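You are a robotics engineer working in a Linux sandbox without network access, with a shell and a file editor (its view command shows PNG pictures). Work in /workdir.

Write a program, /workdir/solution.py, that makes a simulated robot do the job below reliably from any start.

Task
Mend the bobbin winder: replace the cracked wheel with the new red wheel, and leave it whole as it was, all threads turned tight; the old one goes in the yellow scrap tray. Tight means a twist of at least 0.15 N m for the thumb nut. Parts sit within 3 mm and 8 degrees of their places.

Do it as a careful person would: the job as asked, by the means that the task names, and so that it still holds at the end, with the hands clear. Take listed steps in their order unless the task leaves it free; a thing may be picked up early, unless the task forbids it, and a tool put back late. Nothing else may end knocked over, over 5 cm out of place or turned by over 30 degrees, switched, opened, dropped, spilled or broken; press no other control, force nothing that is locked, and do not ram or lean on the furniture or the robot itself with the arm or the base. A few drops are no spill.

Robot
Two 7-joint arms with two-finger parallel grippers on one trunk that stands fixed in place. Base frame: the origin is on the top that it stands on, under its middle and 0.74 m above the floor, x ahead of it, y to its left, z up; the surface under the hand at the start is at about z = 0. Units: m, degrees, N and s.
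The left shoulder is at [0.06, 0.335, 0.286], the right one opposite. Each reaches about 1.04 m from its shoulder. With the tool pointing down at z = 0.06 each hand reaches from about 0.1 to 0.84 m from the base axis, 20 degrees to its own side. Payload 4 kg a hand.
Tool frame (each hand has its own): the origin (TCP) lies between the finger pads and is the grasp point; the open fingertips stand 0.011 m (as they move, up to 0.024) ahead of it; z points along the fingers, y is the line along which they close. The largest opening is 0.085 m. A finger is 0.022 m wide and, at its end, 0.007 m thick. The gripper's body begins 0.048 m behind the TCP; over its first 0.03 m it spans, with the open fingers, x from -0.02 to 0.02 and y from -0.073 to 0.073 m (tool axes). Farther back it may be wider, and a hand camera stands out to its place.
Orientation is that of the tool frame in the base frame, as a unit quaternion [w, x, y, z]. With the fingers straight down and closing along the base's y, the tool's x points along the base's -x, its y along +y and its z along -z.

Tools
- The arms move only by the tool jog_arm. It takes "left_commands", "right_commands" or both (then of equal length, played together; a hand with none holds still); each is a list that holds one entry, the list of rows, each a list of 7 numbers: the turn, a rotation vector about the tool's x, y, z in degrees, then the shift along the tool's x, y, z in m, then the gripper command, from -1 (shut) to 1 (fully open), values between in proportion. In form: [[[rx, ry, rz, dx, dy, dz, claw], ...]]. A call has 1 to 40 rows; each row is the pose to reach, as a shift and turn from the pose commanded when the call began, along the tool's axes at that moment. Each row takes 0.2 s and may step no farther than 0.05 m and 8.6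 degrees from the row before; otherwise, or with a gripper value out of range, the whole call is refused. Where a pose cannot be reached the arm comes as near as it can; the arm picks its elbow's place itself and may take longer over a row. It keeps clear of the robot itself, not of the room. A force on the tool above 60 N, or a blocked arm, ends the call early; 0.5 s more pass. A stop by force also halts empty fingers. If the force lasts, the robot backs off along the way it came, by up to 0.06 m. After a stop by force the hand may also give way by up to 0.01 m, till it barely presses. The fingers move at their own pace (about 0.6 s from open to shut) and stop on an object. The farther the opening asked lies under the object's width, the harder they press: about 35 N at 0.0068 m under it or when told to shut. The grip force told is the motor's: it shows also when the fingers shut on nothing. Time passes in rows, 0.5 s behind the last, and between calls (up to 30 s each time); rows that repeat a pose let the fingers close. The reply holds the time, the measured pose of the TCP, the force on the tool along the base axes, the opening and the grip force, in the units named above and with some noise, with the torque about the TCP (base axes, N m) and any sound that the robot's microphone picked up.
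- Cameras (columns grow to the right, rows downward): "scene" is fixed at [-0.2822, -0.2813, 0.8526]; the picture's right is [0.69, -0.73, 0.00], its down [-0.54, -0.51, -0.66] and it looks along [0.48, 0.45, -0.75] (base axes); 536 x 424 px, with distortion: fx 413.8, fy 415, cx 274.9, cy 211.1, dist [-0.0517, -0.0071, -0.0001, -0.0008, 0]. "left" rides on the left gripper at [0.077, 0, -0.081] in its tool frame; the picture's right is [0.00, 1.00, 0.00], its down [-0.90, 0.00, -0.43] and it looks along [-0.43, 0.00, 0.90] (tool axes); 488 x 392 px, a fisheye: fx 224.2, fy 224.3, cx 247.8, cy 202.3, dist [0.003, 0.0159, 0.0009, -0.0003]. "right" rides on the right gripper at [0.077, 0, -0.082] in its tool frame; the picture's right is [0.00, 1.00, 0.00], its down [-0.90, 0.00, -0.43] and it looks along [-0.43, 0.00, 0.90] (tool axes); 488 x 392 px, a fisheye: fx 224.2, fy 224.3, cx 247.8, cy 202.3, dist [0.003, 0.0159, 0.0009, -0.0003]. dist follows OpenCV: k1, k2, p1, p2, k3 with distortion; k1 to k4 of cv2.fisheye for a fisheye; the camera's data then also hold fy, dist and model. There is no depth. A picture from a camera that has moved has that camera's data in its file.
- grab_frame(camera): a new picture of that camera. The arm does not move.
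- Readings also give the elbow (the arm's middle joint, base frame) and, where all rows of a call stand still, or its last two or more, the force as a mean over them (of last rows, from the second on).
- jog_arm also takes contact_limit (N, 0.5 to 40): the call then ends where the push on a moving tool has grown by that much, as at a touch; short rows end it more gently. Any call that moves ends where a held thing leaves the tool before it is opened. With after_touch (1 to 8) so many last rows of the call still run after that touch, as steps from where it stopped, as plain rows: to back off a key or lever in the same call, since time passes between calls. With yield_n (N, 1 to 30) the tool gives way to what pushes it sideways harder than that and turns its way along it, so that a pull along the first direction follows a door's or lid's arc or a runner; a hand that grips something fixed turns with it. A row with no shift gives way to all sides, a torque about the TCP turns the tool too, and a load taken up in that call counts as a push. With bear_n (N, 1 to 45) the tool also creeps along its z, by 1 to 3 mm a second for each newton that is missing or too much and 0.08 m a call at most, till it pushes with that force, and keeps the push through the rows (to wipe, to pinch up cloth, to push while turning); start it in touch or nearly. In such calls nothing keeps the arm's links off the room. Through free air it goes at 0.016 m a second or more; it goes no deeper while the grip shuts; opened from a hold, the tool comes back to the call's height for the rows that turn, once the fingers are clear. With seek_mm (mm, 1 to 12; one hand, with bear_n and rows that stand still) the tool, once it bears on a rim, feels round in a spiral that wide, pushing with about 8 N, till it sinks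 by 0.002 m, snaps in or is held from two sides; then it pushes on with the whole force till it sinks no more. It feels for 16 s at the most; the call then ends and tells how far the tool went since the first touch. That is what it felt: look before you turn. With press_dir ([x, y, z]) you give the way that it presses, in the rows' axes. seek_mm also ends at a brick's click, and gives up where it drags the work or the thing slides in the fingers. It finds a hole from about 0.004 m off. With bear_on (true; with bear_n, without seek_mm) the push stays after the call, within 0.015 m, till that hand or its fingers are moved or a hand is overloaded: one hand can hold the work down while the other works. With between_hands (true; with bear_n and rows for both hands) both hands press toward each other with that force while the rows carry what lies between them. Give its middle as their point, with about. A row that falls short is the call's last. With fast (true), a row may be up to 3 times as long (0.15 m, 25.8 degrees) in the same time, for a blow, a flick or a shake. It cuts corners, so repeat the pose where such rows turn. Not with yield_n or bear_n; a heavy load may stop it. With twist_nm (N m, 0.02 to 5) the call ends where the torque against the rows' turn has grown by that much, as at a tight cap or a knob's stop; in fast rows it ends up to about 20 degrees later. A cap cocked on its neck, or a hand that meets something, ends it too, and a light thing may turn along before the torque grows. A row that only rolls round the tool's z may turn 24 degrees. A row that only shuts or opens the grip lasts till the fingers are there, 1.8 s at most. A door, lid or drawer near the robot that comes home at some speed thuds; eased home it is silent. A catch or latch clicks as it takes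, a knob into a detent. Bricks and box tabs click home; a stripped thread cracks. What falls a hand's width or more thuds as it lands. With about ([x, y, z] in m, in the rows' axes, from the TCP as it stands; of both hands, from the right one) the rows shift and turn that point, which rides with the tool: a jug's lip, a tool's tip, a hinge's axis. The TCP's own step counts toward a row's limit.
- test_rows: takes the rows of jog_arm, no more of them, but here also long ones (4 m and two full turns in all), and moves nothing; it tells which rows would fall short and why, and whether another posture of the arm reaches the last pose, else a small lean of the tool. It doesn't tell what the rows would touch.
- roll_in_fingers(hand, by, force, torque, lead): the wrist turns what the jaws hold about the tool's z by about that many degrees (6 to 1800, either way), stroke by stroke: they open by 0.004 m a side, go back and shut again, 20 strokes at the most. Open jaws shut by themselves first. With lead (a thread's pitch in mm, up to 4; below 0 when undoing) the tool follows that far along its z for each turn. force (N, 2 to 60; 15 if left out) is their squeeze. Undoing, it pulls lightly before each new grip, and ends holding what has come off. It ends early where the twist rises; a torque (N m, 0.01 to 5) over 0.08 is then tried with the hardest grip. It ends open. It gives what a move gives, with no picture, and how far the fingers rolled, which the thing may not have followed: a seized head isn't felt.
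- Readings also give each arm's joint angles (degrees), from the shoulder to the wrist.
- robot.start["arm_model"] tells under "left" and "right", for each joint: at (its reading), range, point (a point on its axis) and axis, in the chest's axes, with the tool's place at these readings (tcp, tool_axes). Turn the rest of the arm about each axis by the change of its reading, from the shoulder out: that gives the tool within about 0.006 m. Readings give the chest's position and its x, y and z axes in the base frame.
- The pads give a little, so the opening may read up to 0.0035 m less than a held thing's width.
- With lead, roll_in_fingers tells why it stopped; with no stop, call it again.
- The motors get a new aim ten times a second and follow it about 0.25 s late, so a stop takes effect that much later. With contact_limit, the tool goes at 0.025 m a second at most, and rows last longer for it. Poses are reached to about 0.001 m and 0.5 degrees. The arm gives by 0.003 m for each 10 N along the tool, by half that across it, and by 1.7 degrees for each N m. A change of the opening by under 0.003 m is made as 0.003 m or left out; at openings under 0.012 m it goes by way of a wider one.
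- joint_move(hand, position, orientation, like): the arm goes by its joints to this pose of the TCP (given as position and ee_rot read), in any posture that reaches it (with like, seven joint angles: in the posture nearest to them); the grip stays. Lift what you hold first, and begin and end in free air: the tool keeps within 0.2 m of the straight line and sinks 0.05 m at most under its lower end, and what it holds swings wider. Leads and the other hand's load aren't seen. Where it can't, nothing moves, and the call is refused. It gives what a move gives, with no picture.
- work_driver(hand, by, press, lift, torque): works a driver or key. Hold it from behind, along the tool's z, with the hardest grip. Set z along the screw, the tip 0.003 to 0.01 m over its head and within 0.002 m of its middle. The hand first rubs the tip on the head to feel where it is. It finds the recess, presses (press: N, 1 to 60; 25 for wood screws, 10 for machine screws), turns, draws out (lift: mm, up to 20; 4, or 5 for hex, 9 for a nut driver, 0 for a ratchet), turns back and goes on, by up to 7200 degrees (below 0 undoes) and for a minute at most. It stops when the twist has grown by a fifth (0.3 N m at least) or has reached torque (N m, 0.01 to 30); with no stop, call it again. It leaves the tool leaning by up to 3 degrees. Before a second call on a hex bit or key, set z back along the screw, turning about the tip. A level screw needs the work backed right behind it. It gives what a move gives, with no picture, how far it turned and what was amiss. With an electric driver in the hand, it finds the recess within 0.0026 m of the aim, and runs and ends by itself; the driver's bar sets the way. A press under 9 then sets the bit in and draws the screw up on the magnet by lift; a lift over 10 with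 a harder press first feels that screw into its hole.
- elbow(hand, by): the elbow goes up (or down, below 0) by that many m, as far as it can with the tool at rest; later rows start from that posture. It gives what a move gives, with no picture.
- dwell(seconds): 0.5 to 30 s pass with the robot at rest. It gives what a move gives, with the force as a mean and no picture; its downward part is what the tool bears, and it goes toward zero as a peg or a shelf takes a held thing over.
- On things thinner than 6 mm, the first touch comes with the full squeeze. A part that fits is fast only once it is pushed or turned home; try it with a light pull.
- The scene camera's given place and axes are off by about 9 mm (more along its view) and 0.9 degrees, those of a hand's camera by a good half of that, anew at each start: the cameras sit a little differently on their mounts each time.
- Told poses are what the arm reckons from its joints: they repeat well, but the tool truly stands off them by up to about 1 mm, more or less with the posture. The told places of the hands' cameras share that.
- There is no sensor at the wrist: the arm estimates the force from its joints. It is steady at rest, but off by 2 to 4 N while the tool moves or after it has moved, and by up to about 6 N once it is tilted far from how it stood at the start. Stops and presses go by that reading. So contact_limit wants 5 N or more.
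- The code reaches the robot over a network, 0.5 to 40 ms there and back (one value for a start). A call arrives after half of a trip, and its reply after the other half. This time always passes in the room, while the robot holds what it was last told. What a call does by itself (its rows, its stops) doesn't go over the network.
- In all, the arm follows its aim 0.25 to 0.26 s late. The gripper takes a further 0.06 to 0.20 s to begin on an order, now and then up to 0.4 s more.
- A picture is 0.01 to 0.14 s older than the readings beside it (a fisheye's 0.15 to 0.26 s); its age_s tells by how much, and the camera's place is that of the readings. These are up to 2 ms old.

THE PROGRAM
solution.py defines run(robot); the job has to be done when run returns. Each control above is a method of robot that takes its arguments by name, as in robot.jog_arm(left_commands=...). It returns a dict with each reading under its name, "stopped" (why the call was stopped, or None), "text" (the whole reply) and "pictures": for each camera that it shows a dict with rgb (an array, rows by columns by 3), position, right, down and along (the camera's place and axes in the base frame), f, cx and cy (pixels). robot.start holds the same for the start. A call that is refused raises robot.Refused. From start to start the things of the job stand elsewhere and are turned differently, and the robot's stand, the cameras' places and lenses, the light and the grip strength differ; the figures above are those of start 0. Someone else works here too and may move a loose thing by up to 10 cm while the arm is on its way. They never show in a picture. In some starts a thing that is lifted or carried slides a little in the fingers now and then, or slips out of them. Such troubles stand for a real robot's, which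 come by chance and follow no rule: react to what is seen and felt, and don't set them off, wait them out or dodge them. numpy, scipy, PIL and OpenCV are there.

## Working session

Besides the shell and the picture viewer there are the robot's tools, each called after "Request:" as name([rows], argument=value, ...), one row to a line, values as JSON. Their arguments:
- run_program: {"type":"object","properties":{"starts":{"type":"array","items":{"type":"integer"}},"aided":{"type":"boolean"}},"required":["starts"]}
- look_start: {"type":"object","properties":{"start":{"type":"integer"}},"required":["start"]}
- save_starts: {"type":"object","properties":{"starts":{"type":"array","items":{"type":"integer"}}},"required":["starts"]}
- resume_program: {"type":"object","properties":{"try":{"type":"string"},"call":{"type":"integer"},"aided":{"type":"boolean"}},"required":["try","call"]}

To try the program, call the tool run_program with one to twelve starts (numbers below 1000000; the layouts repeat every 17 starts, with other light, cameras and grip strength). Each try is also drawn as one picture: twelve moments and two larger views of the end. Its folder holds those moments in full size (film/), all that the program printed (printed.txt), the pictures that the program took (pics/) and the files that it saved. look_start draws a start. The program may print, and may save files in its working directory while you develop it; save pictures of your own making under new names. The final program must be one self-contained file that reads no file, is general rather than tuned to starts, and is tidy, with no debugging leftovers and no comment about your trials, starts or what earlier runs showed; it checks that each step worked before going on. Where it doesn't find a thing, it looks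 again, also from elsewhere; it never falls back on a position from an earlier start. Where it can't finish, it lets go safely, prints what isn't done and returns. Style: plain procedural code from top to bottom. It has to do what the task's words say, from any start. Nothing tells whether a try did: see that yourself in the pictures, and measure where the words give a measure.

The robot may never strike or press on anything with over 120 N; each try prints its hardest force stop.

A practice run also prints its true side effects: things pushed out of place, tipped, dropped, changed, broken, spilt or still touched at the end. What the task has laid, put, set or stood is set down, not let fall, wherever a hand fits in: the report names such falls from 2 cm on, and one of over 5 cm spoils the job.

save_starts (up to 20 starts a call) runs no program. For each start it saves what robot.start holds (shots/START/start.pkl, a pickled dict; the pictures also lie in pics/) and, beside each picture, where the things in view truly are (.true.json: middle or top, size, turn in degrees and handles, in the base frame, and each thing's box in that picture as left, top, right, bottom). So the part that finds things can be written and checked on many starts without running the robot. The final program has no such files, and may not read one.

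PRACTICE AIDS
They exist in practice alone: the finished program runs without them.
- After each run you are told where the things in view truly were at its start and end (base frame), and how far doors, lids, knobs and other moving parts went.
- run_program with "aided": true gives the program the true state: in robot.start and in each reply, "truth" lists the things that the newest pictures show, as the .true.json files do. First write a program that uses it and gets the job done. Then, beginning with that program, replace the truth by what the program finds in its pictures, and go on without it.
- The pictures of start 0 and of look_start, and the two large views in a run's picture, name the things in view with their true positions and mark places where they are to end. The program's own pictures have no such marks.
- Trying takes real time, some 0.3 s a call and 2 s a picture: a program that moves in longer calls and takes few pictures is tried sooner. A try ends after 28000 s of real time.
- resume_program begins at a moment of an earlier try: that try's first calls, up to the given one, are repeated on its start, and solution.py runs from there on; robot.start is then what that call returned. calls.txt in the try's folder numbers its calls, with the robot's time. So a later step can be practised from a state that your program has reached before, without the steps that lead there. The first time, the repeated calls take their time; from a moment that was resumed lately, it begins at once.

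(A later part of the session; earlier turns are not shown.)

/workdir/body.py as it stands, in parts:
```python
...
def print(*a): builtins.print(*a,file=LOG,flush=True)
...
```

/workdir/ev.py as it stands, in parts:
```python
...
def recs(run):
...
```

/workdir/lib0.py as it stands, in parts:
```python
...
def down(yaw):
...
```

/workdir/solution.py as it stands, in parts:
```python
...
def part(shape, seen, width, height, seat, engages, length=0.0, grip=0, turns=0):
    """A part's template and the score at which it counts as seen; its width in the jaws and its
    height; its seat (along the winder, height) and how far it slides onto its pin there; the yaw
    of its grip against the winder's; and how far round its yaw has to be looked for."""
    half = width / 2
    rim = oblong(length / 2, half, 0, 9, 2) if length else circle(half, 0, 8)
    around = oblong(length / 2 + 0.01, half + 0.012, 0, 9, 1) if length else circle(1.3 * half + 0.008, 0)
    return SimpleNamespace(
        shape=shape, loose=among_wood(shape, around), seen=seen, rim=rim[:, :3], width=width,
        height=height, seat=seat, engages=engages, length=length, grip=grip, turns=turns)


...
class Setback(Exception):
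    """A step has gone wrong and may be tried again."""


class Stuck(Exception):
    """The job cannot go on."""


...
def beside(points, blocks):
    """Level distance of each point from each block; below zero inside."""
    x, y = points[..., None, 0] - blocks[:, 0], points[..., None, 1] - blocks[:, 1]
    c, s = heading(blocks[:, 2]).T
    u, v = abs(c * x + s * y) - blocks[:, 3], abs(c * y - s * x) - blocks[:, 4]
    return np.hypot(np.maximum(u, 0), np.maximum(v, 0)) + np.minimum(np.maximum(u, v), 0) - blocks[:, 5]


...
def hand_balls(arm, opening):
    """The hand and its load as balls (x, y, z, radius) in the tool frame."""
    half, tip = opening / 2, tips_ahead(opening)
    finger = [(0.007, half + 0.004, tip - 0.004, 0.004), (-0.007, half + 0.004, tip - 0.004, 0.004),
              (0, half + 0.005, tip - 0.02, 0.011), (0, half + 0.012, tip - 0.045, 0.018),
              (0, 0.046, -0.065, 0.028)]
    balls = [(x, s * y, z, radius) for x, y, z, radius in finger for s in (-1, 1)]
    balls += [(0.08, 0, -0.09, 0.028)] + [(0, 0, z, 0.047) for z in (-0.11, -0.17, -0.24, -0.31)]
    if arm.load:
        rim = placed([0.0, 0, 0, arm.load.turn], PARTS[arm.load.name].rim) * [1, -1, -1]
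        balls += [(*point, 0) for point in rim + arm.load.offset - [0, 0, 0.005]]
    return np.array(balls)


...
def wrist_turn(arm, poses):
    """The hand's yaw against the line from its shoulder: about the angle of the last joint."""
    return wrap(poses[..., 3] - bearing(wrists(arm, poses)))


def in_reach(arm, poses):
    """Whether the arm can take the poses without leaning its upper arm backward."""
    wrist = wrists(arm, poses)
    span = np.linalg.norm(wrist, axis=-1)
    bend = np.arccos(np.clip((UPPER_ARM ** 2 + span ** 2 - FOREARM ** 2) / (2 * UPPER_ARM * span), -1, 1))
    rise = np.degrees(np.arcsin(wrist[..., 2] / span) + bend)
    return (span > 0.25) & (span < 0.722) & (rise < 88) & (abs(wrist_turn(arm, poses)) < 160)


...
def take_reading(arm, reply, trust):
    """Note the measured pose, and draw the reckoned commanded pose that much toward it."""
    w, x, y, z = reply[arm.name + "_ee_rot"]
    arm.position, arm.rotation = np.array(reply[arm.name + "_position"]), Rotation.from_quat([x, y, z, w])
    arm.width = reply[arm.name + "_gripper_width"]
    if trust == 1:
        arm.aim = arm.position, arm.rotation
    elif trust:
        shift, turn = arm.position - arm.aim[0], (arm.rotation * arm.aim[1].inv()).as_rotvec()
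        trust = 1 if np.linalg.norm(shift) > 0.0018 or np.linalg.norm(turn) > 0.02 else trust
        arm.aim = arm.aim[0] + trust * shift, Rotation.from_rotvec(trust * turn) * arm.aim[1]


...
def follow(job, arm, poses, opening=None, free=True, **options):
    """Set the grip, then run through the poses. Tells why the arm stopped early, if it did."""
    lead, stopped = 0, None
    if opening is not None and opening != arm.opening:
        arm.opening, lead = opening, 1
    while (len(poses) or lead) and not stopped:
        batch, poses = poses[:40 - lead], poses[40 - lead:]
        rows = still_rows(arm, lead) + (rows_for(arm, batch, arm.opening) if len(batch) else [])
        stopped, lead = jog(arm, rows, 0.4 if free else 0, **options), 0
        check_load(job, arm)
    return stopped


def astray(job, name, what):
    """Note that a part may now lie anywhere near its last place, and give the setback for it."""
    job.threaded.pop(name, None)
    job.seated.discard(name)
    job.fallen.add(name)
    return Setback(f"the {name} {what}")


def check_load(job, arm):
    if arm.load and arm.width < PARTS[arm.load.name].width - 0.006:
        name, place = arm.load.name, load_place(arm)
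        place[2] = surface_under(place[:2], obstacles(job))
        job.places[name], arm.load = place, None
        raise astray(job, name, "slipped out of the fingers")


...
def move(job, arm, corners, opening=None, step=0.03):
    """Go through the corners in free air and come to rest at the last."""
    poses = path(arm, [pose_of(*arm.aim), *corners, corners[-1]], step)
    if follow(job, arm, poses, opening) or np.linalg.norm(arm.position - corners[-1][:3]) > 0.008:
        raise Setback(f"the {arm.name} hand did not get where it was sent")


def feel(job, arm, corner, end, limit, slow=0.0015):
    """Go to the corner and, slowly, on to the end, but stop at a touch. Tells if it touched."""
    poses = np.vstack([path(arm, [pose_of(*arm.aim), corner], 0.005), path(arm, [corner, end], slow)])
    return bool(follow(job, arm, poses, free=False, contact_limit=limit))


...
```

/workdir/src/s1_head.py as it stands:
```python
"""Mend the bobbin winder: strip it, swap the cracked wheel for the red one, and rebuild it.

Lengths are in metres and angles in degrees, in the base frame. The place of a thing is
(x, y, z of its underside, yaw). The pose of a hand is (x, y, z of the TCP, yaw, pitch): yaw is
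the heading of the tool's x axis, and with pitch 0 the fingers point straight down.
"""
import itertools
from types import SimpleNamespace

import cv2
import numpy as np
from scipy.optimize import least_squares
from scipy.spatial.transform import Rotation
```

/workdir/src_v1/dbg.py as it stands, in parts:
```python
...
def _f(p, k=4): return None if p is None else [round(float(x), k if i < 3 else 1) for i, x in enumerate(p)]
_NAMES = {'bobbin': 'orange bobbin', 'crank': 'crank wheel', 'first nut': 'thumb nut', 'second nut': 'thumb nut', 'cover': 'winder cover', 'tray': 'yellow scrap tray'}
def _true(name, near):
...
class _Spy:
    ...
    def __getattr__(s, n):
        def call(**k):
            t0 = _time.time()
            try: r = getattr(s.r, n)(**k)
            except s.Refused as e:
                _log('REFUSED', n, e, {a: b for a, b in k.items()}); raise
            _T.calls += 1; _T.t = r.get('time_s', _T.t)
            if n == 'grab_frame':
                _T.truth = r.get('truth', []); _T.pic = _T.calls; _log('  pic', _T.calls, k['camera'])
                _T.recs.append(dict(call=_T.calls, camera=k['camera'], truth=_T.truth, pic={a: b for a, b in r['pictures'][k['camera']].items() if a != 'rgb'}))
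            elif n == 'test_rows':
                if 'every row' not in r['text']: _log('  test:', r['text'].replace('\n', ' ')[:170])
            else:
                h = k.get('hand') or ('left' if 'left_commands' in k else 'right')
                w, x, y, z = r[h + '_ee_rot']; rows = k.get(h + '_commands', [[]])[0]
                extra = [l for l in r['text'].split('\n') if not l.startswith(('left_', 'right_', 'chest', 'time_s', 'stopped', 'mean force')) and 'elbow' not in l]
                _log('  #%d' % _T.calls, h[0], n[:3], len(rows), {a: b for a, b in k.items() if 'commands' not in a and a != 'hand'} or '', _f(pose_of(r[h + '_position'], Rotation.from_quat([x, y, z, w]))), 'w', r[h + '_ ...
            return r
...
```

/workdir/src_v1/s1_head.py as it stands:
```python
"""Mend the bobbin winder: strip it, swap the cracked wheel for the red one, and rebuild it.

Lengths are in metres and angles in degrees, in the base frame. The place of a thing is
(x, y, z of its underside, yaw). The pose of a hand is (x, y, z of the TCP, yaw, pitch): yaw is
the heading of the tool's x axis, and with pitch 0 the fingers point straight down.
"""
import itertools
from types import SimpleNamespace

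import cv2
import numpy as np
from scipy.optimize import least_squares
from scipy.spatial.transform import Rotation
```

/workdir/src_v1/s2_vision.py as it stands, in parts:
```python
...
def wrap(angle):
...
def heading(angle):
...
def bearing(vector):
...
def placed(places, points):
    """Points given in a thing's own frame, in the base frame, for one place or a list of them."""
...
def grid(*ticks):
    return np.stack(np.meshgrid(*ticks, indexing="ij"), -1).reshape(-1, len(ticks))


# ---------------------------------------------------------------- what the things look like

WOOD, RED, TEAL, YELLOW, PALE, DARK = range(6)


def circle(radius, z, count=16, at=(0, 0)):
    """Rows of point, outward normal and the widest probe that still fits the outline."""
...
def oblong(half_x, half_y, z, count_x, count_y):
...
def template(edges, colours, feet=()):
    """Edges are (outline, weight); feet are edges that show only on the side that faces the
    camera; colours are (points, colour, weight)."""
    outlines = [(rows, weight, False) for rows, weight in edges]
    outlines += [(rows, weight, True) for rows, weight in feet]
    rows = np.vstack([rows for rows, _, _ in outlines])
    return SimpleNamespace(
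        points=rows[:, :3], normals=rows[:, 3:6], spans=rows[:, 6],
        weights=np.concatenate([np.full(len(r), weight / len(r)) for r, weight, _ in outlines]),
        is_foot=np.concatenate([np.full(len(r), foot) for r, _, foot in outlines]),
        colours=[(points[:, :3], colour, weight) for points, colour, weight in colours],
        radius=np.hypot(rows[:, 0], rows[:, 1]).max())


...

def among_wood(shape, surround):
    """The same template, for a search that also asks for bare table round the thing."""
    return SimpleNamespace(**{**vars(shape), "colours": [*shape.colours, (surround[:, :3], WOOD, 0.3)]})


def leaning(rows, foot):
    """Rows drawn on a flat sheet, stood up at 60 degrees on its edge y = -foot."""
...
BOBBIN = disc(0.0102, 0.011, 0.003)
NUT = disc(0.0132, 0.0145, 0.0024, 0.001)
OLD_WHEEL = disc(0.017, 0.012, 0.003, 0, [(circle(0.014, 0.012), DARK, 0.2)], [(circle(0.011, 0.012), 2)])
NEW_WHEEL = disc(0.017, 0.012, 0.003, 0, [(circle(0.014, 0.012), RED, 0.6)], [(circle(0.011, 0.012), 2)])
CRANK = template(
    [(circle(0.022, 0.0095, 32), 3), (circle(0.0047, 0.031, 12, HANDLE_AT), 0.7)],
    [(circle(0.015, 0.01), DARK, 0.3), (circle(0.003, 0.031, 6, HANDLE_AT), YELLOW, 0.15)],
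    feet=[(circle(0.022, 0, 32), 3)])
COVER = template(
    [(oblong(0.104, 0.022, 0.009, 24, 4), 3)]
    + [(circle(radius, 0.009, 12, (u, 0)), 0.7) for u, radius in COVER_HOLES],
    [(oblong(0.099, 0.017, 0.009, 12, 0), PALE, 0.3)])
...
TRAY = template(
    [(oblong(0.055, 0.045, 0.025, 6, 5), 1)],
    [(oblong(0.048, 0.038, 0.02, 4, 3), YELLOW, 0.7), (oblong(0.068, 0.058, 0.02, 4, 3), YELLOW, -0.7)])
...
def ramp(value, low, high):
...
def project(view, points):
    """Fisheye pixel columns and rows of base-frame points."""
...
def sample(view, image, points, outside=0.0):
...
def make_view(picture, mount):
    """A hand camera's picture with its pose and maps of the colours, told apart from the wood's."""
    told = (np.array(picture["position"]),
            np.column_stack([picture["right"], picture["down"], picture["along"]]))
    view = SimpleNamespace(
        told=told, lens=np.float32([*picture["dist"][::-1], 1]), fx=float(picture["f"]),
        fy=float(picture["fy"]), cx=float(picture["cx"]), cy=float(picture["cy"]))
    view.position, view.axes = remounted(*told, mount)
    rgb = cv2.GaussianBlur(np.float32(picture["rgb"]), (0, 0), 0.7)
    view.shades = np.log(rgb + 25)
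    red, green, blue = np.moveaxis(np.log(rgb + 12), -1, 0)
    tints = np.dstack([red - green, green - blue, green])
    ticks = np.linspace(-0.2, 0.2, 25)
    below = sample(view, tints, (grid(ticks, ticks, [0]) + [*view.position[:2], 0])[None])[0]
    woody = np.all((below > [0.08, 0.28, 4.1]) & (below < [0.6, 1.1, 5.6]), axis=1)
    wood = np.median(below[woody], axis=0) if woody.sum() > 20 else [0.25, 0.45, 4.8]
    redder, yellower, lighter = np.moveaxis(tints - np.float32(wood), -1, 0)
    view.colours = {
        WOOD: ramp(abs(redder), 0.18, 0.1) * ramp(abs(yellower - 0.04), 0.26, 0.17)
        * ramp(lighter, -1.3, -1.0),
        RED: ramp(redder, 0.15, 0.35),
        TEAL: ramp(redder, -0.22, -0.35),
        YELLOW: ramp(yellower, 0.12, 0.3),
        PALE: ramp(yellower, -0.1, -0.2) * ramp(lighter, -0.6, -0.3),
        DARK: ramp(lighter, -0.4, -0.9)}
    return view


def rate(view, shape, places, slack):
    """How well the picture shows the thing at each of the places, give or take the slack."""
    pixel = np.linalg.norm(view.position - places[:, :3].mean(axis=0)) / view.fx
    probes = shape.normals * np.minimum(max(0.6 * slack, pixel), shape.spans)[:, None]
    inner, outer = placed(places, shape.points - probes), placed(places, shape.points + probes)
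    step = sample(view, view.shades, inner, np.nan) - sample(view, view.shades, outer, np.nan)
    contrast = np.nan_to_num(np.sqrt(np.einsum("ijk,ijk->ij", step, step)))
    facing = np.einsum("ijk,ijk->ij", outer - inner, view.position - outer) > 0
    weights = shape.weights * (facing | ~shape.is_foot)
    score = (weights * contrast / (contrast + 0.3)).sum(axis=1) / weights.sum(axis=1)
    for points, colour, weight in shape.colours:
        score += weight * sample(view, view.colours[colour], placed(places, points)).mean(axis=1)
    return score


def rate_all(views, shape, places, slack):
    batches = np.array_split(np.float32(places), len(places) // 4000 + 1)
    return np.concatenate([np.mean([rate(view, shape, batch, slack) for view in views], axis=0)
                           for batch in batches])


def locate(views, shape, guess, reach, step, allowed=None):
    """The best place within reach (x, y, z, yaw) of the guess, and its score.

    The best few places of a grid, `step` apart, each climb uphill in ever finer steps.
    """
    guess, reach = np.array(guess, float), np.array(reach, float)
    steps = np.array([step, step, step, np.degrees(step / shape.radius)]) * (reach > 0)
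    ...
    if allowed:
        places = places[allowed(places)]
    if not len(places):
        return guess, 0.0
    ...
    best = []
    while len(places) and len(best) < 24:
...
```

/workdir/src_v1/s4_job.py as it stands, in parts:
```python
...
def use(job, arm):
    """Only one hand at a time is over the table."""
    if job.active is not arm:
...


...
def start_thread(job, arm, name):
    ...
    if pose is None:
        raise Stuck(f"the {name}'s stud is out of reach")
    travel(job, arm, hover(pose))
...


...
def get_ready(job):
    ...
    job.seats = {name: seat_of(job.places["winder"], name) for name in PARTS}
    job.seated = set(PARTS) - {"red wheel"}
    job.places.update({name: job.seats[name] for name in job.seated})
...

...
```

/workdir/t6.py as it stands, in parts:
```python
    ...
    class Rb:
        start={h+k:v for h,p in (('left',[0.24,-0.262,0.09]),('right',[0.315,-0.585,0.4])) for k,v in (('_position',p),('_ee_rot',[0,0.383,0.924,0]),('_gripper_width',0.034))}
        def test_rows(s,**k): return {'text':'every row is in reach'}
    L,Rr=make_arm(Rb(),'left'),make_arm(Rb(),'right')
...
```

View /workdir/v/m.png

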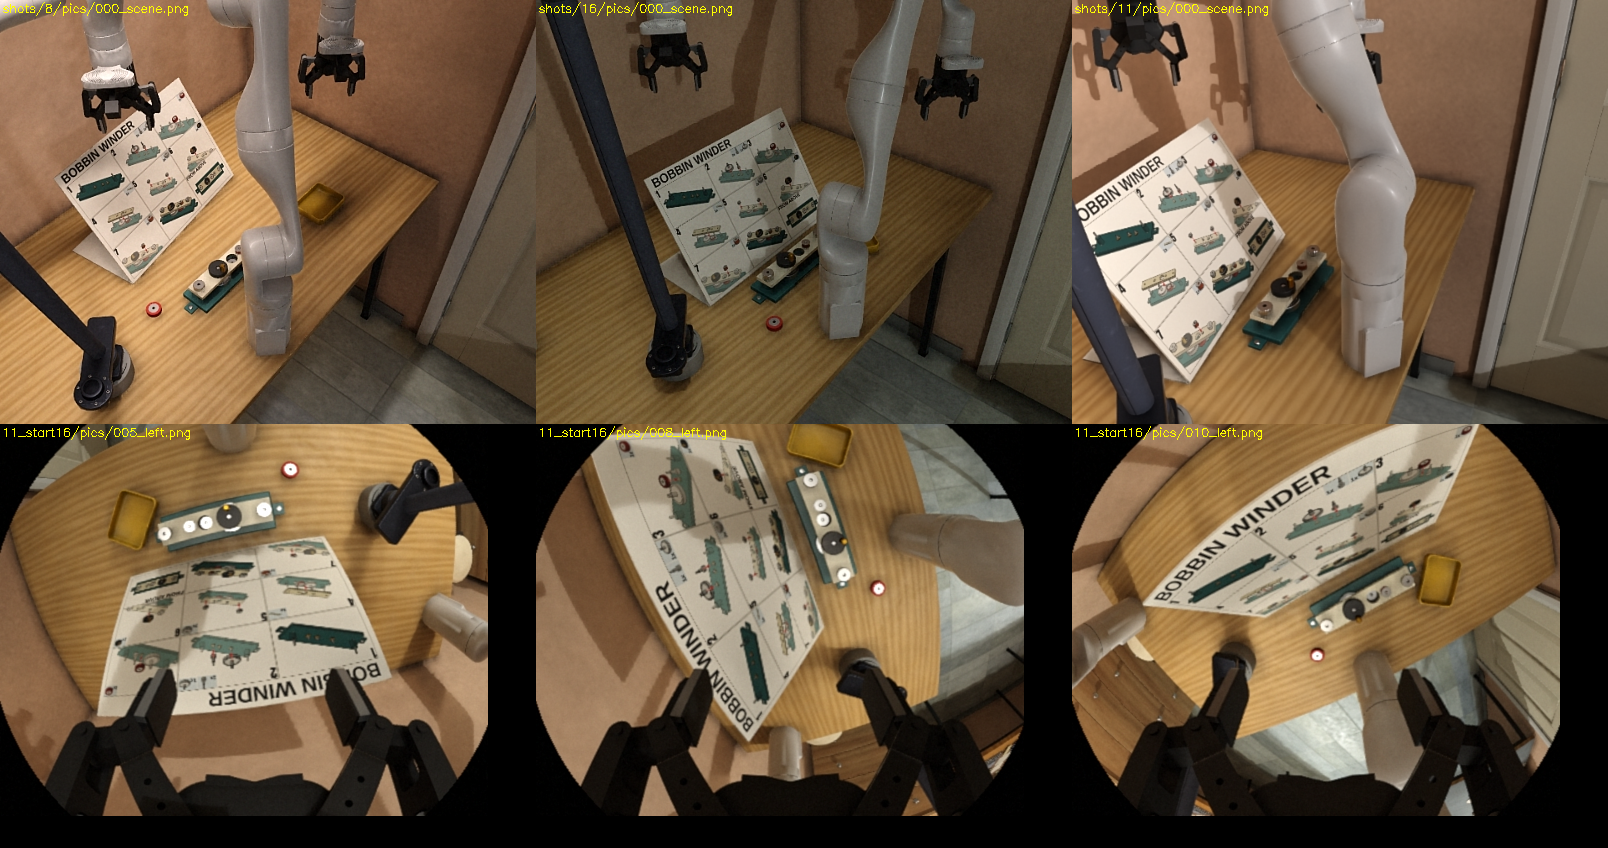

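```bash
cd /workdir; cat t9.py; cat > t9b.py <<'E'
from ev import *
import collections
res=collections.defaultdict(list)
for run in [r.split('/')[-1] for r in sorted(glob.glob('runs/01[01]_*')) if glob.glob(r+'/recs.pkl')]:
  for x in recs(run):
    if 'uses' not in x or x['call']<25: continue
    u=x['uses'][0]
    view=make_view(x['pic'],u['mount'])
    rgb = cv2.GaussianBlur(np.float32(x['pic']["rgb"]), (0, 0), 0.7)
    red, green, blue = np.moveaxis(np.log(rgb + 12), -1, 0)
    tints = np.dstack([red - green, green - blue, green])
    ticks = np.linspace(-0.2, 0.2, 25)
    below = sample(view, tints, (grid(ticks, ticks, [0]) + [*view.position[:2], 0])[None])[0]
    woody = np.all((below > [0.08, 0.28, 4.1]) & (below < [0.6, 1.1, 5.6]), axis=1)
    wood = np.median(below[woody], axis=0) if woody.sum() > 20 else [0.25, 0.45, 4.8]
    T=tints-np.float32(wood)
    def stat(key,pts):
        c,r=project(view,pts[None])
        if c.min()>60 and c.max()<430 and r.min()>30 and r.max()<225: res[key].append(np.median(sample(view,T,pts[None])[0],axis=0))
    for t in x['truth']:
        if t['name']=='thumb nut': stat('nut',circle(0.008,t['foot_top_z'][1],12,t['centre'][:2])[:,:3])
        if t['name']=='orange bobbin': stat('bobbin',circle(0.0065,t['foot_top_z'][1],12,t['centre'][:2])[:,:3])
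        if t['name']=='winder cover': stat('cover',placed(np.array([*t['centre'][:2],t['foot_top_z'][1],t['yaw']]),oblong(0.07,0.017,0,8,0)[:,:3]))
    stat('base',placed(u['places']['winder'],oblong(0.09,0.03,0.012,8,0)[:,:3]))
for k,v in res.items():
    v=np.array(v); print(k,len(v),'\n',np.round(np.percentile(v,[0,3,10,50,90,97,100],axis=0).T,2))
E
python3 t9b.py
```

```text
from ev import *
import collections
src=''.join(open('src/'+p).read() for p in ('s1_head.py','s2_vision.py')).replace("    view.colours = {","    view.raw=np.dstack([redder,yellower,lighter])\n    view.colours = {")
h={}; exec(src,h)
R=collections.defaultdict(list)
for run in sys.argv[1:]:
  mount=None
  for x in recs(run):
    if 'uses' in x: mount=x['uses'][0]['mount']
    if mount is None: continue
    v=h['make_view'](x['pic'],mount)
    for t in x['truth']:
        if t['name'] in('thumb nut','orange bobbin') and t['foot_top_z'][0]<0.002:
            P=placed(np.array([*t['centre'][:2],0,0]),circle(0.007,t['foot_top_z'][1],8)[:,:3]); u,vv=project(v,P)
            if vv.max()<225 and np.linalg.norm(P[0]-v.position)<0.26 and abs(u.mean()-245)<190 and vv.min()>30:
                R[t['name']].append(np.median(sample(v,v.raw,P[None])[0],axis=0))
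for n,r in R.items():
    r=np.array(r); print(n,len(r)); print(np.round(np.percentile(r,[0,5,25,50,75,95,100],axis=0).T,2))
nut 83 
 [[-0.25 -0.23 -0.22 -0.14 -0.09 -0.07 -0.04]
 [-0.45 -0.43 -0.41 -0.34 -0.28 -0.25 -0.23]
 [-1.58 -1.52 -1.23 -0.26  0.54  0.73  0.77]]
bobbin 71 
 [[-0.27 -0.24 -0.23 -0.18 -0.13 -0.04  0.01]
 [-0.47 -0.43 -0.41 -0.37 -0.31 -0.26 -0.2 ]
 [-0.96 -0.75 -0.42  0.    0.32  0.47  0.58]]
cover 13 
 [[-0.2  -0.19 -0.18 -0.15 -0.14 -0.14 -0.13]
 [-0.33 -0.33 -0.31 -0.27 -0.26 -0.25 -0.24]
 [-0.14 -0.1  -0.03  0.16  0.52  0.59  0.61]]
base 17 
 [[-0.48 -0.48 -0.45 -0.3  -0.25 -0.24 -0.24]
 [-0.43 -0.42 -0.41 -0.37 -0.32 -0.31 -0.3 ]
 [-0.64 -0.63 -0.57 -0.39  0.07  0.13  0.15]]
```

```bash
cd /workdir; cat > t9c.py <<'E'
exec(open('t9b.py').read().replace("res[key].append(np.median(sample(view,T,pts[None])[0],axis=0))","res[key].append((np.median(sample(view,T,pts[None])[0],axis=0)[2],run,x['file'][-13:],pts[0,2],x['pic']['rgb'][int(r.mean())-30:int(r.mean())+30,int(c.mean())-40:int(c.mean())+40].copy()))").split("for k,v in res")[0])
r=sorted(res['nut'],key=lambda a:a[0])[:24]
for a in r: print(round(float(a[0]),2),a[1:4])
ims=[cv2.resize(a[4][:,:,::-1],(240,180),interpolation=cv2.INTER_CUBIC) for a in r]
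cv2.imwrite('v/dark.png',np.vstack([np.hstack(ims[i:i+6]) for i in range(0,24,6)]))
E
python3 t9c.py
```

```text
-1.58 ('011_start8', '/032_left.png', np.float64(0.057))
-1.57 ('010_start2', '/033_left.png', np.float64(0.057))
-1.55 ('011_start2', '/033_left.png', np.float64(0.057))
-1.48 ('011_start7', '/032_left.png', np.float64(0.057))
-1.38 ('011_start6', '/033_left.png', np.float64(0.057))
-1.34 ('011_start4', '/032_left.png', np.float64(0.057))
-1.29 ('011_start1', '/032_left.png', np.float64(0.057))
-1.28 ('010_start1', '/032_left.png', np.float64(0.057))
-1.25 ('011_start5', '/032_left.png', np.float64(0.057))
-1.13 ('011_start4', '/406_left.png', np.float64(0.057))
-1.1 ('011_start4', '/401_left.png', np.float64(0.057))
-1.06 ('011_start16', '/033_left.png', np.float64(0.057))
-0.86 ('010_start11', '/032_left.png', np.float64(0.057))
-0.85 ('011_start11', '/032_left.png', np.float64(0.057))
-0.63 ('011_start14', '223_right.png', np.float64(0.015))
-0.62 ('011_start14', '229_right.png', np.float64(0.015))
-0.59 ('011_start14', '314_right.png', np.float64(0.015))
-0.5 ('010_start3', '248_right.png', np.float64(0.015))
-0.49 ('011_start4', '/249_left.png', np.float64(0.015))
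-0.43 ('011_start10', '250_right.png', np.float64(0.015))
-0.43 ('010_start3', '310_right.png', np.float64(0.015))
-0.39 ('011_start14', '388_right.png', np.float64(0.057))
-0.39 ('010_start3', '197_right.png', np.float64(0.015))
-0.38 ('011_start14', '394_right.png', np.float64(0.057))
```

View /workdir/v/dark.png

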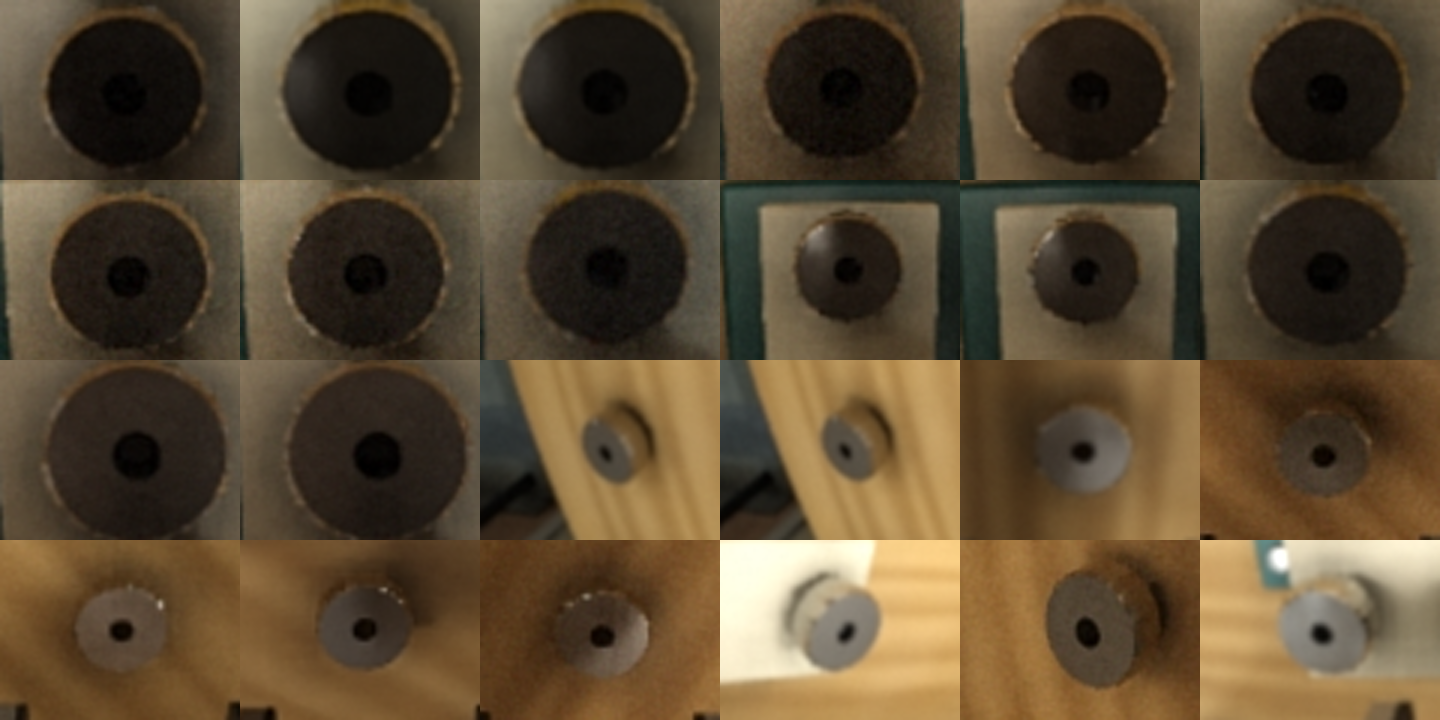

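```bash
cd /workdir; python3 - <<'E'
import re
p='src/s1_head.py'; s=open(p).read()
s=s.replace('import itertools\n','').replace('from scipy.spatial.transform import Rotation\n','from scipy.sparse.csgraph import dijkstra\nfrom scipy.spatial.distance import cdist\nfrom scipy.spatial.transform import Rotation\n')
open(p,'w').write(s)
p='src/s2_vision.py'; s=open(p).read()
s=s.replace("WOOD, RED, TEAL, YELLOW, PALE, DARK = range(6)","WOOD, RED, TEAL, YELLOW, PALE, GREY, DARK = range(7)")
s=s.replace('''def among_wood(shape, surround):
    """The same template, for a search that also asks for bare table round the thing."""
    return SimpleNamespace(**{**vars(shape), "colours": [*shape.colours, (surround[:, :3], WOOD, 0.3)]})


''','''def with_colours(shape, colours):
    return SimpleNamespace(**{**vars(shape), "colours": [*shape.colours, *colours]})


''')
s=s.replace("        colours=[(points[:, :3], colour, weight) for points, colour, weight in colours],\n        radius=","        colours=colours, radius=")
s=s.replace("""    for points, colour, weight in shape.colours:
        score += weight * sample(view, view.colours[colour], placed(places, points)).mean(axis=1)""","""    for rows, colour, weight in shape.colours:
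        score += weight * sample(view, view.colours[colour], placed(places, rows[:, :3])).mean(axis=1)""")
s=s.replace("colours are (points, colour, weight)","colours are (outline, colour, weight)")
s=s.replace("        DARK: ramp(lighter","        GREY: ramp(yellower, -0.1, -0.22) * ramp(lighter, -1.1, -0.8),\n        DARK: ramp(lighter")
s=s.replace('''def rate_all(views, shape, places, slack):
    batches = np.array_split(np.float32(places), len(places) // 4000 + 1)
    return np.concatenate([np.mean([rate(view, shape, batch, slack) for view in views], axis=0)
                           for batch in batches])
''','''def rate_all(views, shape, places, slack):
    """The mean over the two pictures that show the thing best."""
    scores = [[rate(view, shape, batch, slack) for view in views] for batch in batches(np.float32(places))]
    return np.sort(np.hstack(scores), axis=0)[-2:].mean(axis=0)
''')
s=s.replace("        places = places[allowed(places)]\n","        places = np.vstack([batch[allowed(batch)] for batch in batches(places)])\n")
s=s.replace('''.reshape(-1, len(ticks))

''','''.reshape(-1, len(ticks))


def batches(rows, size=2000):
    return np.array_split(rows, len(rows) // size + 1)

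''',1)
open(p,'w').write(s)
E
cat > src/s3_motion.py <<'E'
# ---------------------------------------------------------------- the parts

def part(shape, seen, width, height, seat=None, engages=0.0, length=0.0, grip=0, turns=0, metal=False):
    """A part's template and the score at which it counts as seen; its width in the jaws and its
    height; its seat (along the winder, height) and how far it slides onto its pin there; the yaw
    of its grip against the winder's; and how far round its yaw has to be looked for."""
    half = width / 2
    rim = oblong(length / 2, half, 0, 9, 2) if length else circle(half, 0, 8)
    around = oblong(length / 2 + 0.01, half + 0.012, 0, 9, 1) if length else circle(1.3 * half + 0.008, 0)
    face = [(circle(0.6 * half, height, 8), GREY, 0.3)] if metal else []
    return SimpleNamespace(
        shape=shape, seen=seen, on_table=with_colours(shape, [(around, WOOD, 0.3), *face]),
        seen_on_table=seen + (0.58 if metal else 0.38), rim=rim[:, :3], width=width, height=height,
        seat=seat, engages=engages, length=length, grip=grip, turns=turns)


PARTS = {
    "bobbin": part(BOBBIN, 0.3, 0.020, 0.012, (0.043, 0.044), 0.013, metal=True),
    "crank": part(CRANK, 0.6, 0.040, 0.032, (-0.029, 0.044), 0.010, grip=90, turns=180),
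    "first nut": part(NUT, 0.3, 0.026, 0.015, (-0.090, 0.043), 0.009, metal=True),
    "second nut": part(NUT, 0.3, 0.026, 0.015, (0.090, 0.043), 0.009, metal=True),
    "cover": part(COVER, 0.45, 0.044, 0.009, (0.0, 0.034), 0.023, length=0.208, turns=180),
    "cracked wheel": part(OLD_WHEEL, 0.45, 0.034, 0.012, (0.016, 0.014), 0.012),
    "red wheel": part(NEW_WHEEL, 0.6, 0.034, 0.012, (0.016, 0.014), 0.012)}
THINGS = {**PARTS, "tray": part(TRAY, 0.55, 0.09, 0.025, length=0.11, turns=90)}
NUTS = ("first nut", "second nut")
TRAY_FLOOR = 0.004
THREAD_PITCH = 0.001
THREAD_LENGTH = 0.006


class Setback(Exception):
    """A step has gone wrong and may be tried again."""


class Stuck(Exception):
    """The job cannot go on."""


# ---------------------------------------------------------------- room to move

SHOULDERS = {"left": np.array([0.06, 0.333, 0.286]), "right": np.array([0.06, -0.333, 0.286])}
UPPER_ARM, FOREARM, WRIST_TO_TCP = 0.42, 0.314, 0.31
CAMERA_AT = np.array([0.077, 0, -0.081])
WIDE_OPEN = 0.085
HIGH = 0.37
BENCH_HALVES = (0.59, 0.455)


def block(place, x, y, half_x, half_y, rounding, top):
    """An upright box with rounded corners that stands on the table."""
    return [*placed(place, [[x, y, 0]])[0, :2], place[3], half_x, half_y, rounding, place[2] + top]


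def blocks_of(name, place):
    if name == "winder":
        pins = [(-0.09, 0.008, 0.034), (0.09, 0.008, 0.034), (-0.09, 0.003, 0.052), (0.09, 0.003, 0.052),
                (-0.029, 0.028, 0.026), (-0.029, 0.005, 0.054), (0.016, 0.003, 0.026),
                (0.043, 0.009, 0.026), (0.043, 0.003, 0.057)]
        return [block(place, 0, 0, 0.11, 0.035, 0, 0.012), block(place, 0, 0, 0.127, 0.008, 0, 0.006),
                *[block(place, u, 0, 0, 0, radius, top) for u, radius, top in pins]]
    if name == "tray":
        return [block(place, 0, 0, 0.055, 0.045, 0, TRAY_FLOOR),
                *[block(place, s * 0.0535, 0, 0.0015, 0.045, 0, 0.025) for s in (-1, 1)],
                *[block(place, 0, s * 0.0435, 0.055, 0.0015, 0, 0.025) for s in (-1, 1)]]
    if name == "leaflet":
        return [block(place, 0, (0.2 + front) / 2, 0.215, (0.2 - front) / 2, 0, min(0.27, 1.73 * front + 0.03))
                for front in np.arange(0, 0.15, 0.02)]
    thing = PARTS[name]
    if thing.length:
        return [block(place, 0, 0, thing.length / 2, thing.width / 2, 0, thing.height)]
    return [block(place, 0, 0, 0, 0, thing.width / 2, thing.height)]


def obstacles(job, skip=()):
    """The robot's own columns and all that is known on the table. The hands keep high until the
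    winder is found, and from then on to the stretch of bench round it, as walls may lie beyond."""
    blocks = [[-0.005, 0, 0, 0, 0, 0.05, 0.9], *[[*at[:2], 0, 0, 0, 0.055, 0.7] for at in SHOULDERS.values()]]
    if "winder" not in job.places:
        return np.array([*blocks, [0, 0, 0, 2, 2, 0, 0.29]])
    for side in (-1, 1):
        blocks += [block(job.places["winder"], side * (BENCH_HALVES[0] + 1), 0, 1, 1, 0, 1),
                   block(job.places["winder"], 0, side * (BENCH_HALVES[1] + 1), 1, 1, 0, 1)]
    return np.array(blocks + [row for name, place in job.places.items() if name not in skip
                              for row in blocks_of(name, place)])


def beside(points, blocks):
    """Level distance of each point from each block; below zero inside."""
    points, blocks = np.float32(points), np.float32(blocks)
    x, y = points[..., None, 0] - blocks[:, 0], points[..., None, 1] - blocks[:, 1]
    c, s = heading(blocks[:, 2]).T
    u, v = abs(c * x + s * y) - blocks[:, 3], abs(c * y - s * x) - blocks[:, 4]
    return outside_corner(u, v) - blocks[:, 5]


def outside_corner(u, v):
    """Signed distance from the quarter plane where u and v are below zero."""
    return np.sqrt(np.maximum(u, 0) ** 2 + np.maximum(v, 0) ** 2) + np.minimum(np.maximum(u, v), 0)


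def surface_under(points, blocks, within=0.0):
    return np.max((beside(points, blocks) < within) * blocks[:, 6], axis=-1)


def tool_axes(poses):
    (cy, sy), (cp, sp) = np.moveaxis(heading(poses[..., 3]), -1, 0), np.moveaxis(heading(poses[..., 4]), -1, 0)
    x, z = np.stack([cp * cy, cp * sy, sp], -1), np.stack([sp * cy, sp * sy, -cp], -1)
    return np.stack([x, np.cross(z, x), z], -1)


def tips_ahead(opening):
    return np.interp(opening, [0.026, 0.044, 0.06, WIDE_OPEN], [0.0242, 0.0224, 0.0195, 0.0112])


def hand_balls(arm, opening):
    """The hand and its load as balls (x, y, z, radius) in the tool frame."""
    half, tip = opening / 2, tips_ahead(opening)
    finger = [(0.007, half + 0.004, tip - 0.004, 0.004), (-0.007, half + 0.004, tip - 0.004, 0.004),
              (0, half + 0.005, tip - 0.02, 0.011), (0, half + 0.012, tip - 0.045, 0.018),
              (0, 0.046, -0.065, 0.028)]
    balls = [(x, s * y, z, radius) for x, y, z, radius in finger for s in (-1, 1)]
    balls += [(0.08, 0, -0.09, 0.028)] + [(0, 0, z, 0.047) for z in (-0.11, -0.17, -0.24, -0.31)]
    if arm.load:
        rim = placed([0.0, 0, -arm.load.droop, arm.load.turn], PARTS[arm.load.name].rim) * [1, -1, -1]
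        balls += [(*point, 0) for point in rim + arm.load.offset]
    return np.array(balls)


def gaps(poses, balls, blocks):
    """How far the hand is from each block at each of the poses."""
    balls, blocks, rows = np.float32(balls), np.float32(blocks), []
    for batch in batches(np.float32(poses), 100):
        points = batch[:, None, :3] + balls[:, :3] @ tool_axes(batch).transpose(0, 2, 1)
        rows.append((outside_corner(beside(points, blocks), points[..., 2:] - blocks[:, 6]) - balls[:, 3:]).min(axis=1))
    return np.vstack(rows)


def clearance(poses, balls, blocks):
    return gaps(poses, balls, blocks).min(axis=1)


def wrists(arm, poses):
    return poses[..., :3] - WRIST_TO_TCP * tool_axes(poses)[..., 2] - arm.shoulder


def wrist_turn(arm, poses):
    """The hand's yaw against the line from its shoulder: about the angle of the last joint."""
    return wrap(poses[..., 3] - bearing(wrists(arm, poses)))


def unwound(arm, poses):
    """The poses with yaws between which the wrist can turn without passing its stop."""
    poses = np.array(poses)
    poses[:, 3] = bearing(wrists(arm, poses)) + wrist_turn(arm, poses)
    return poses


def in_reach(arm, poses):
    """Whether the arm can take the poses without leaning its upper arm backward."""
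    wrist = wrists(arm, poses)
    span = np.linalg.norm(wrist, axis=-1)
    bend = np.arccos(np.clip((UPPER_ARM ** 2 + span ** 2 - FOREARM ** 2) / (2 * UPPER_ARM * span), -1, 1))
    rise = np.degrees(np.arcsin(wrist[..., 2] / span) + bend)
    return (span > 0.25) & (span < 0.722) & (rise < 88) & (abs(wrist_turn(arm, poses)) < 160)


# ---------------------------------------------------------------- moving a hand

def make_arm(robot, name):
    arm = SimpleNamespace(robot=robot, name=name, shoulder=SHOULDERS[name], opening=WIDE_OPEN,
                          load=None, mount=np.zeros(6), calibrated=False)
    take_reading(arm, robot.start, 1)
    return arm


def take_reading(arm, reply, trust):
    """Note the measured pose, and draw the reckoned commanded pose that much toward it."""
    w, x, y, z = reply[arm.name + "_ee_rot"]
    arm.position, arm.rotation = np.array(reply[arm.name + "_position"]), Rotation.from_quat([x, y, z, w])
    arm.width = reply[arm.name + "_gripper_width"]
    if trust == 1:
        arm.aim = arm.position, arm.rotation
    elif trust:
        shift, turn = arm.position - arm.aim[0], (arm.rotation * arm.aim[1].inv()).as_rotvec()
        trust = 1 if np.linalg.norm(shift) > 0.0018 or np.linalg.norm(turn) > 0.02 else trust
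        arm.aim = arm.aim[0] + trust * shift, Rotation.from_rotvec(trust * turn) * arm.aim[1]


def pose_of(position, rotation):
    axes = rotation.as_matrix()
    return np.array([*position, bearing(axes[:, 1]) + 90, np.degrees(np.arcsin(axes[2, 0]))])


def measured(arm):
    return pose_of(arm.position, arm.rotation)


def raised(pose, by):
    return pose + np.array([0, 0, by, 0, 0])


def at_height(pose, z):
    return np.array([pose[0], pose[1], z, pose[3], pose[4]])


def path(arm, corners, step=0.03, turn=8.0):
    """The poses of rows that run through the corners."""
    corners, poses = unwound(arm, corners), []
    for start, end in zip(corners, corners[1:]):
        change = end - start
        count = np.ceil(max(np.linalg.norm(change[:3]) / step, np.linalg.norm(change[3:]) / turn, 1e-6))
        poses += [start + change * (i + 1) / count for i in range(int(count))]
    return np.array(poses)


def rows_for(arm, poses, opening):
    position, rotation = arm.aim
    turns = (rotation.inv() * Rotation.from_matrix(tool_axes(poses))).as_rotvec(degrees=True)
    shifts = rotation.inv().apply(poses[:, :3] - position)
    return np.column_stack([turns, shifts, np.full(len(poses), 2 * opening / WIDE_OPEN - 1)]).tolist()


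def jog(arm, rows, trust, **options):
    reply = arm.robot.jog_arm(**{arm.name + "_commands": [rows]}, **options)
    position, rotation = arm.aim
    arm.aim = position + rotation.apply(rows[-1][3:6]), rotation * Rotation.from_rotvec(rows[-1][:3], degrees=True)
    cut_short = reply["stopped"] or "out of reach" in reply["text"] or "bear_n" in options
    take_reading(arm, reply, 1 if cut_short else trust)
    return reply["stopped"]


def still_rows(arm, count):
    return [[0.0] * 6 + [2 * arm.opening / WIDE_OPEN - 1]] * count


def follow(job, arm, poses, opening=None, free=True, **options):
    """Set the grip, then run through the poses. Tells why the arm stopped early, if it did."""
    lead, stopped = 0, None
    if opening is not None and opening != arm.opening:
        arm.opening, lead = opening, 1
    while (len(poses) or lead) and not stopped:
        batch, poses = poses[:40 - lead], poses[40 - lead:]
        rows = still_rows(arm, lead) + (rows_for(arm, batch, arm.opening) if len(batch) else [])
        stopped, lead = jog(arm, rows, 0.4 if free else 0, **options), 0
        check_load(job, arm)
    return stopped


def astray(job, name, what):
    """Note that a thing may now lie anywhere near its last place, and give the setback for it."""
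    job.threaded.pop(name, None)
    job.seated.discard(name)
    job.lost.add(name)
    return Setback(f"the {name} {what}")


def check_load(job, arm):
    if arm.load and arm.width < PARTS[arm.load.name].width - 0.006:
        name, place = arm.load.name, load_place(arm)
        place[2] = min(place[2], surface_under(place, obstacles(job)))
        job.places[name], arm.load = place, None
        raise astray(job, name, "slipped out of the fingers")


def load_place(arm):
    return np.array([*(arm.position + arm.rotation.apply(arm.load.offset)), measured(arm)[3] + arm.load.turn])


def grip(job, arm, opening):
    follow(job, arm, [], opening, free=False)


def move(job, arm, corners, opening=None, step=0.03):
    """Go through the corners in free air, with a short rest at each."""
    poses = path(arm, [pose_of(*arm.aim), *np.repeat(corners, 2, axis=0)], step)
    if follow(job, arm, poses, opening) or np.linalg.norm(arm.position - corners[-1][:3]) > 0.008:
        raise Setback(f"the {arm.name} hand did not get where it was sent")


def feel(job, arm, corner, end, limit, slow=0.0015):
    """Go to the corner and, slowly, on to the end, but stop at a touch. Tells if it touched."""
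    poses = np.vstack([path(arm, [pose_of(*arm.aim), corner], 0.005), path(arm, [corner, end], slow)])
    return bool(follow(job, arm, poses, free=False, contact_limit=limit))


def rise(job, arm):
    """Go straight up until the hand and its load are over the winder's height."""
    here = pose_of(*arm.aim)
    if here[2] < 0.115:
        follow(job, arm, path(arm, [here, at_height(here, 0.12)], 0.01))


# ---------------------------------------------------------------- finding the way

def scatter(job, ends, count):
    """Random poses about the way between two poses."""
    shares = np.clip(job.chance.uniform(-0.3, 1.3, (count, 4)), 0, 1)[:, [0, 0, 1, 2, 3]]
    spread = job.chance.choice([0, 0.3, 1], (count, 3))[:, [0, 0, 1, 2, 2]] * [0.11, 0.11, 0.12, 70, 0]
    strays = spread * job.chance.normal(size=(count, 5))
    strays[:, 2] = abs(strays[:, 2])
    return ends[0] + shares * (ends[1] - ends[0]) + strays


def find_route(job, arm, goal, opening, count):
    """The corners of the cheapest clear way to the goal by so many random poses, or None.

    A way costs more where room is scarce and where a load is carried high or over other things.
    """
    balls, blocks = hand_balls(arm, opening), obstacles(job)
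    ends = unwound(arm, [pose_of(*arm.aim), goal])
    least = np.minimum(0.005, gaps(ends, balls, blocks).min(axis=0) - 0.002)
    vias = unwound(arm, scatter(job, ends, count))
    nodes = np.vstack([ends, vias[in_reach(arm, vias) & (clearance(vias, balls, blocks) > 0.005)]])
    scaled = nodes * [1, 1, 1, 0.0016, 0.005]
    lengths = cdist(scaled, scaled)
    linked = np.argsort(np.argsort(lengths, axis=1), axis=1) < 12
    linked[:2] = True
    starts, stops = np.nonzero(np.triu(linked | linked.T, 1))
    counts = (lengths[starts, stops] / 0.012).astype(int) + 1
    legs = np.repeat(np.arange(len(counts)), counts)
    shares = np.concatenate([(np.arange(n) + 0.5) / n for n in counts])
    poses = nodes[starts[legs]] + shares[:, None] * (nodes[stops] - nodes[starts])[legs]
    rooms = gaps(poses, balls, blocks)
    room = rooms.min(axis=1)
    tolls = 1 + 3 * ramp(room, 0.03, 0.012) + 30 * ramp(room, 0.012, 0.004) + 300 * ~in_reach(arm, poses)
    if arm.load:
        tolls += poses[:, 2] / 0.04 + 6 * ramp(beside(poses, blocks).min(axis=1), 0.04, 0.01)
    tolls[np.any(rooms < least, axis=1)] = np.inf
    costs = np.full(lengths.shape, np.inf)
    costs[starts, stops] = (lengths[starts, stops] + 1e-6) * np.bincount(legs, tolls) / counts + 0.08
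    total, onward = dijkstra(costs, directed=False, indices=1, return_predecessors=True)
    if total[0] > 25:
        return None
    route = [onward[0]]
    while route[-1] != 1:
        route.append(onward[route[-1]])
    return nodes[route]


def robot_agrees(arm, corners):
    poses = path(arm, [pose_of(*arm.aim), *corners], 0.2, 45)
    reply = arm.robot.test_rows(**{arm.name + "_commands": [rows_for(arm, poses, arm.opening)]})
    return "every row is in reach" in reply["text"]


def travel(job, arm, goal, opening=WIDE_OPEN, lift=0.0):
    """Go to `lift` over the goal, if there is a way there and on down. Tells whether there was."""
    for count in (150, 450):
        corners = find_route(job, arm, raised(goal, lift), arm.width if arm.load else opening, count)
        if corners is not None and robot_agrees(arm, [*corners, goal]):
            move(job, arm, corners, *((None, 0.022) if arm.load else (opening, 0.035)))
            return True
    return False


def ranked(job, arm, poses, costs, opening, lift, skip=(), least=0.0):
    """Those of the poses that have room and are in reach, the best first. After setbacks the
    order is shuffled a little, so that another try takes another way."""
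    costs = costs + (wrist_turn(arm, poses) / 130) ** 2 + abs(poses[:, 4]) / 15
    usable = np.flatnonzero(in_reach(arm, poses) & in_reach(arm, raised(poses, lift)))
    usable = usable[np.argsort(costs[usable])[:6000]]
    poses, costs = poses[usable], costs[usable]
    balls, blocks = hand_balls(arm, opening), obstacles(job, skip)
    room, body_room = clearance(poses, balls, blocks), clearance(poses, balls[balls[:, 3] > 0.015], blocks)
    costs += 2 * ramp(room, 0.004, -0.002) - 60 * np.minimum(room, 0.012) - 40 * np.minimum(body_room, 0.03)
    costs += 0.3 * max(0, job.setbacks - 1) * job.chance.random(len(costs))
    return poses[room >= least][np.argsort(costs[room >= least])]


def approach(job, arm, poses, costs, opening, lift, skip=(), least=0.0):
    """Go to `lift` over the best of the poses that there is a way to. Gives that pose, or None."""
    poses = ranked(job, arm, poses, costs, opening, lift, skip, least)
    for _ in range(12):
        if not len(poses):
            break
        best = poses[0]
        if travel(job, arm, best, opening, lift):
            return best
        poses = poses[(np.hypot(*(poses[:, :2] - best[:2]).T) > 0.03) | (poses[:, 4] != best[4])
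                      | (abs(wrap(poses[:, 3] - best[3])) > 20)]
    return None


def go_home(job, arm):
    if not travel(job, arm, arm.home):
        raise Setback(f"there is no clear way back for the {arm.name} hand")


def use(job, arm):
    """Only one hand at a time is over the table."""
    if job.active is not arm:
        go_home(job, job.active)
        job.active = arm


E
```

```text
(no output)
```

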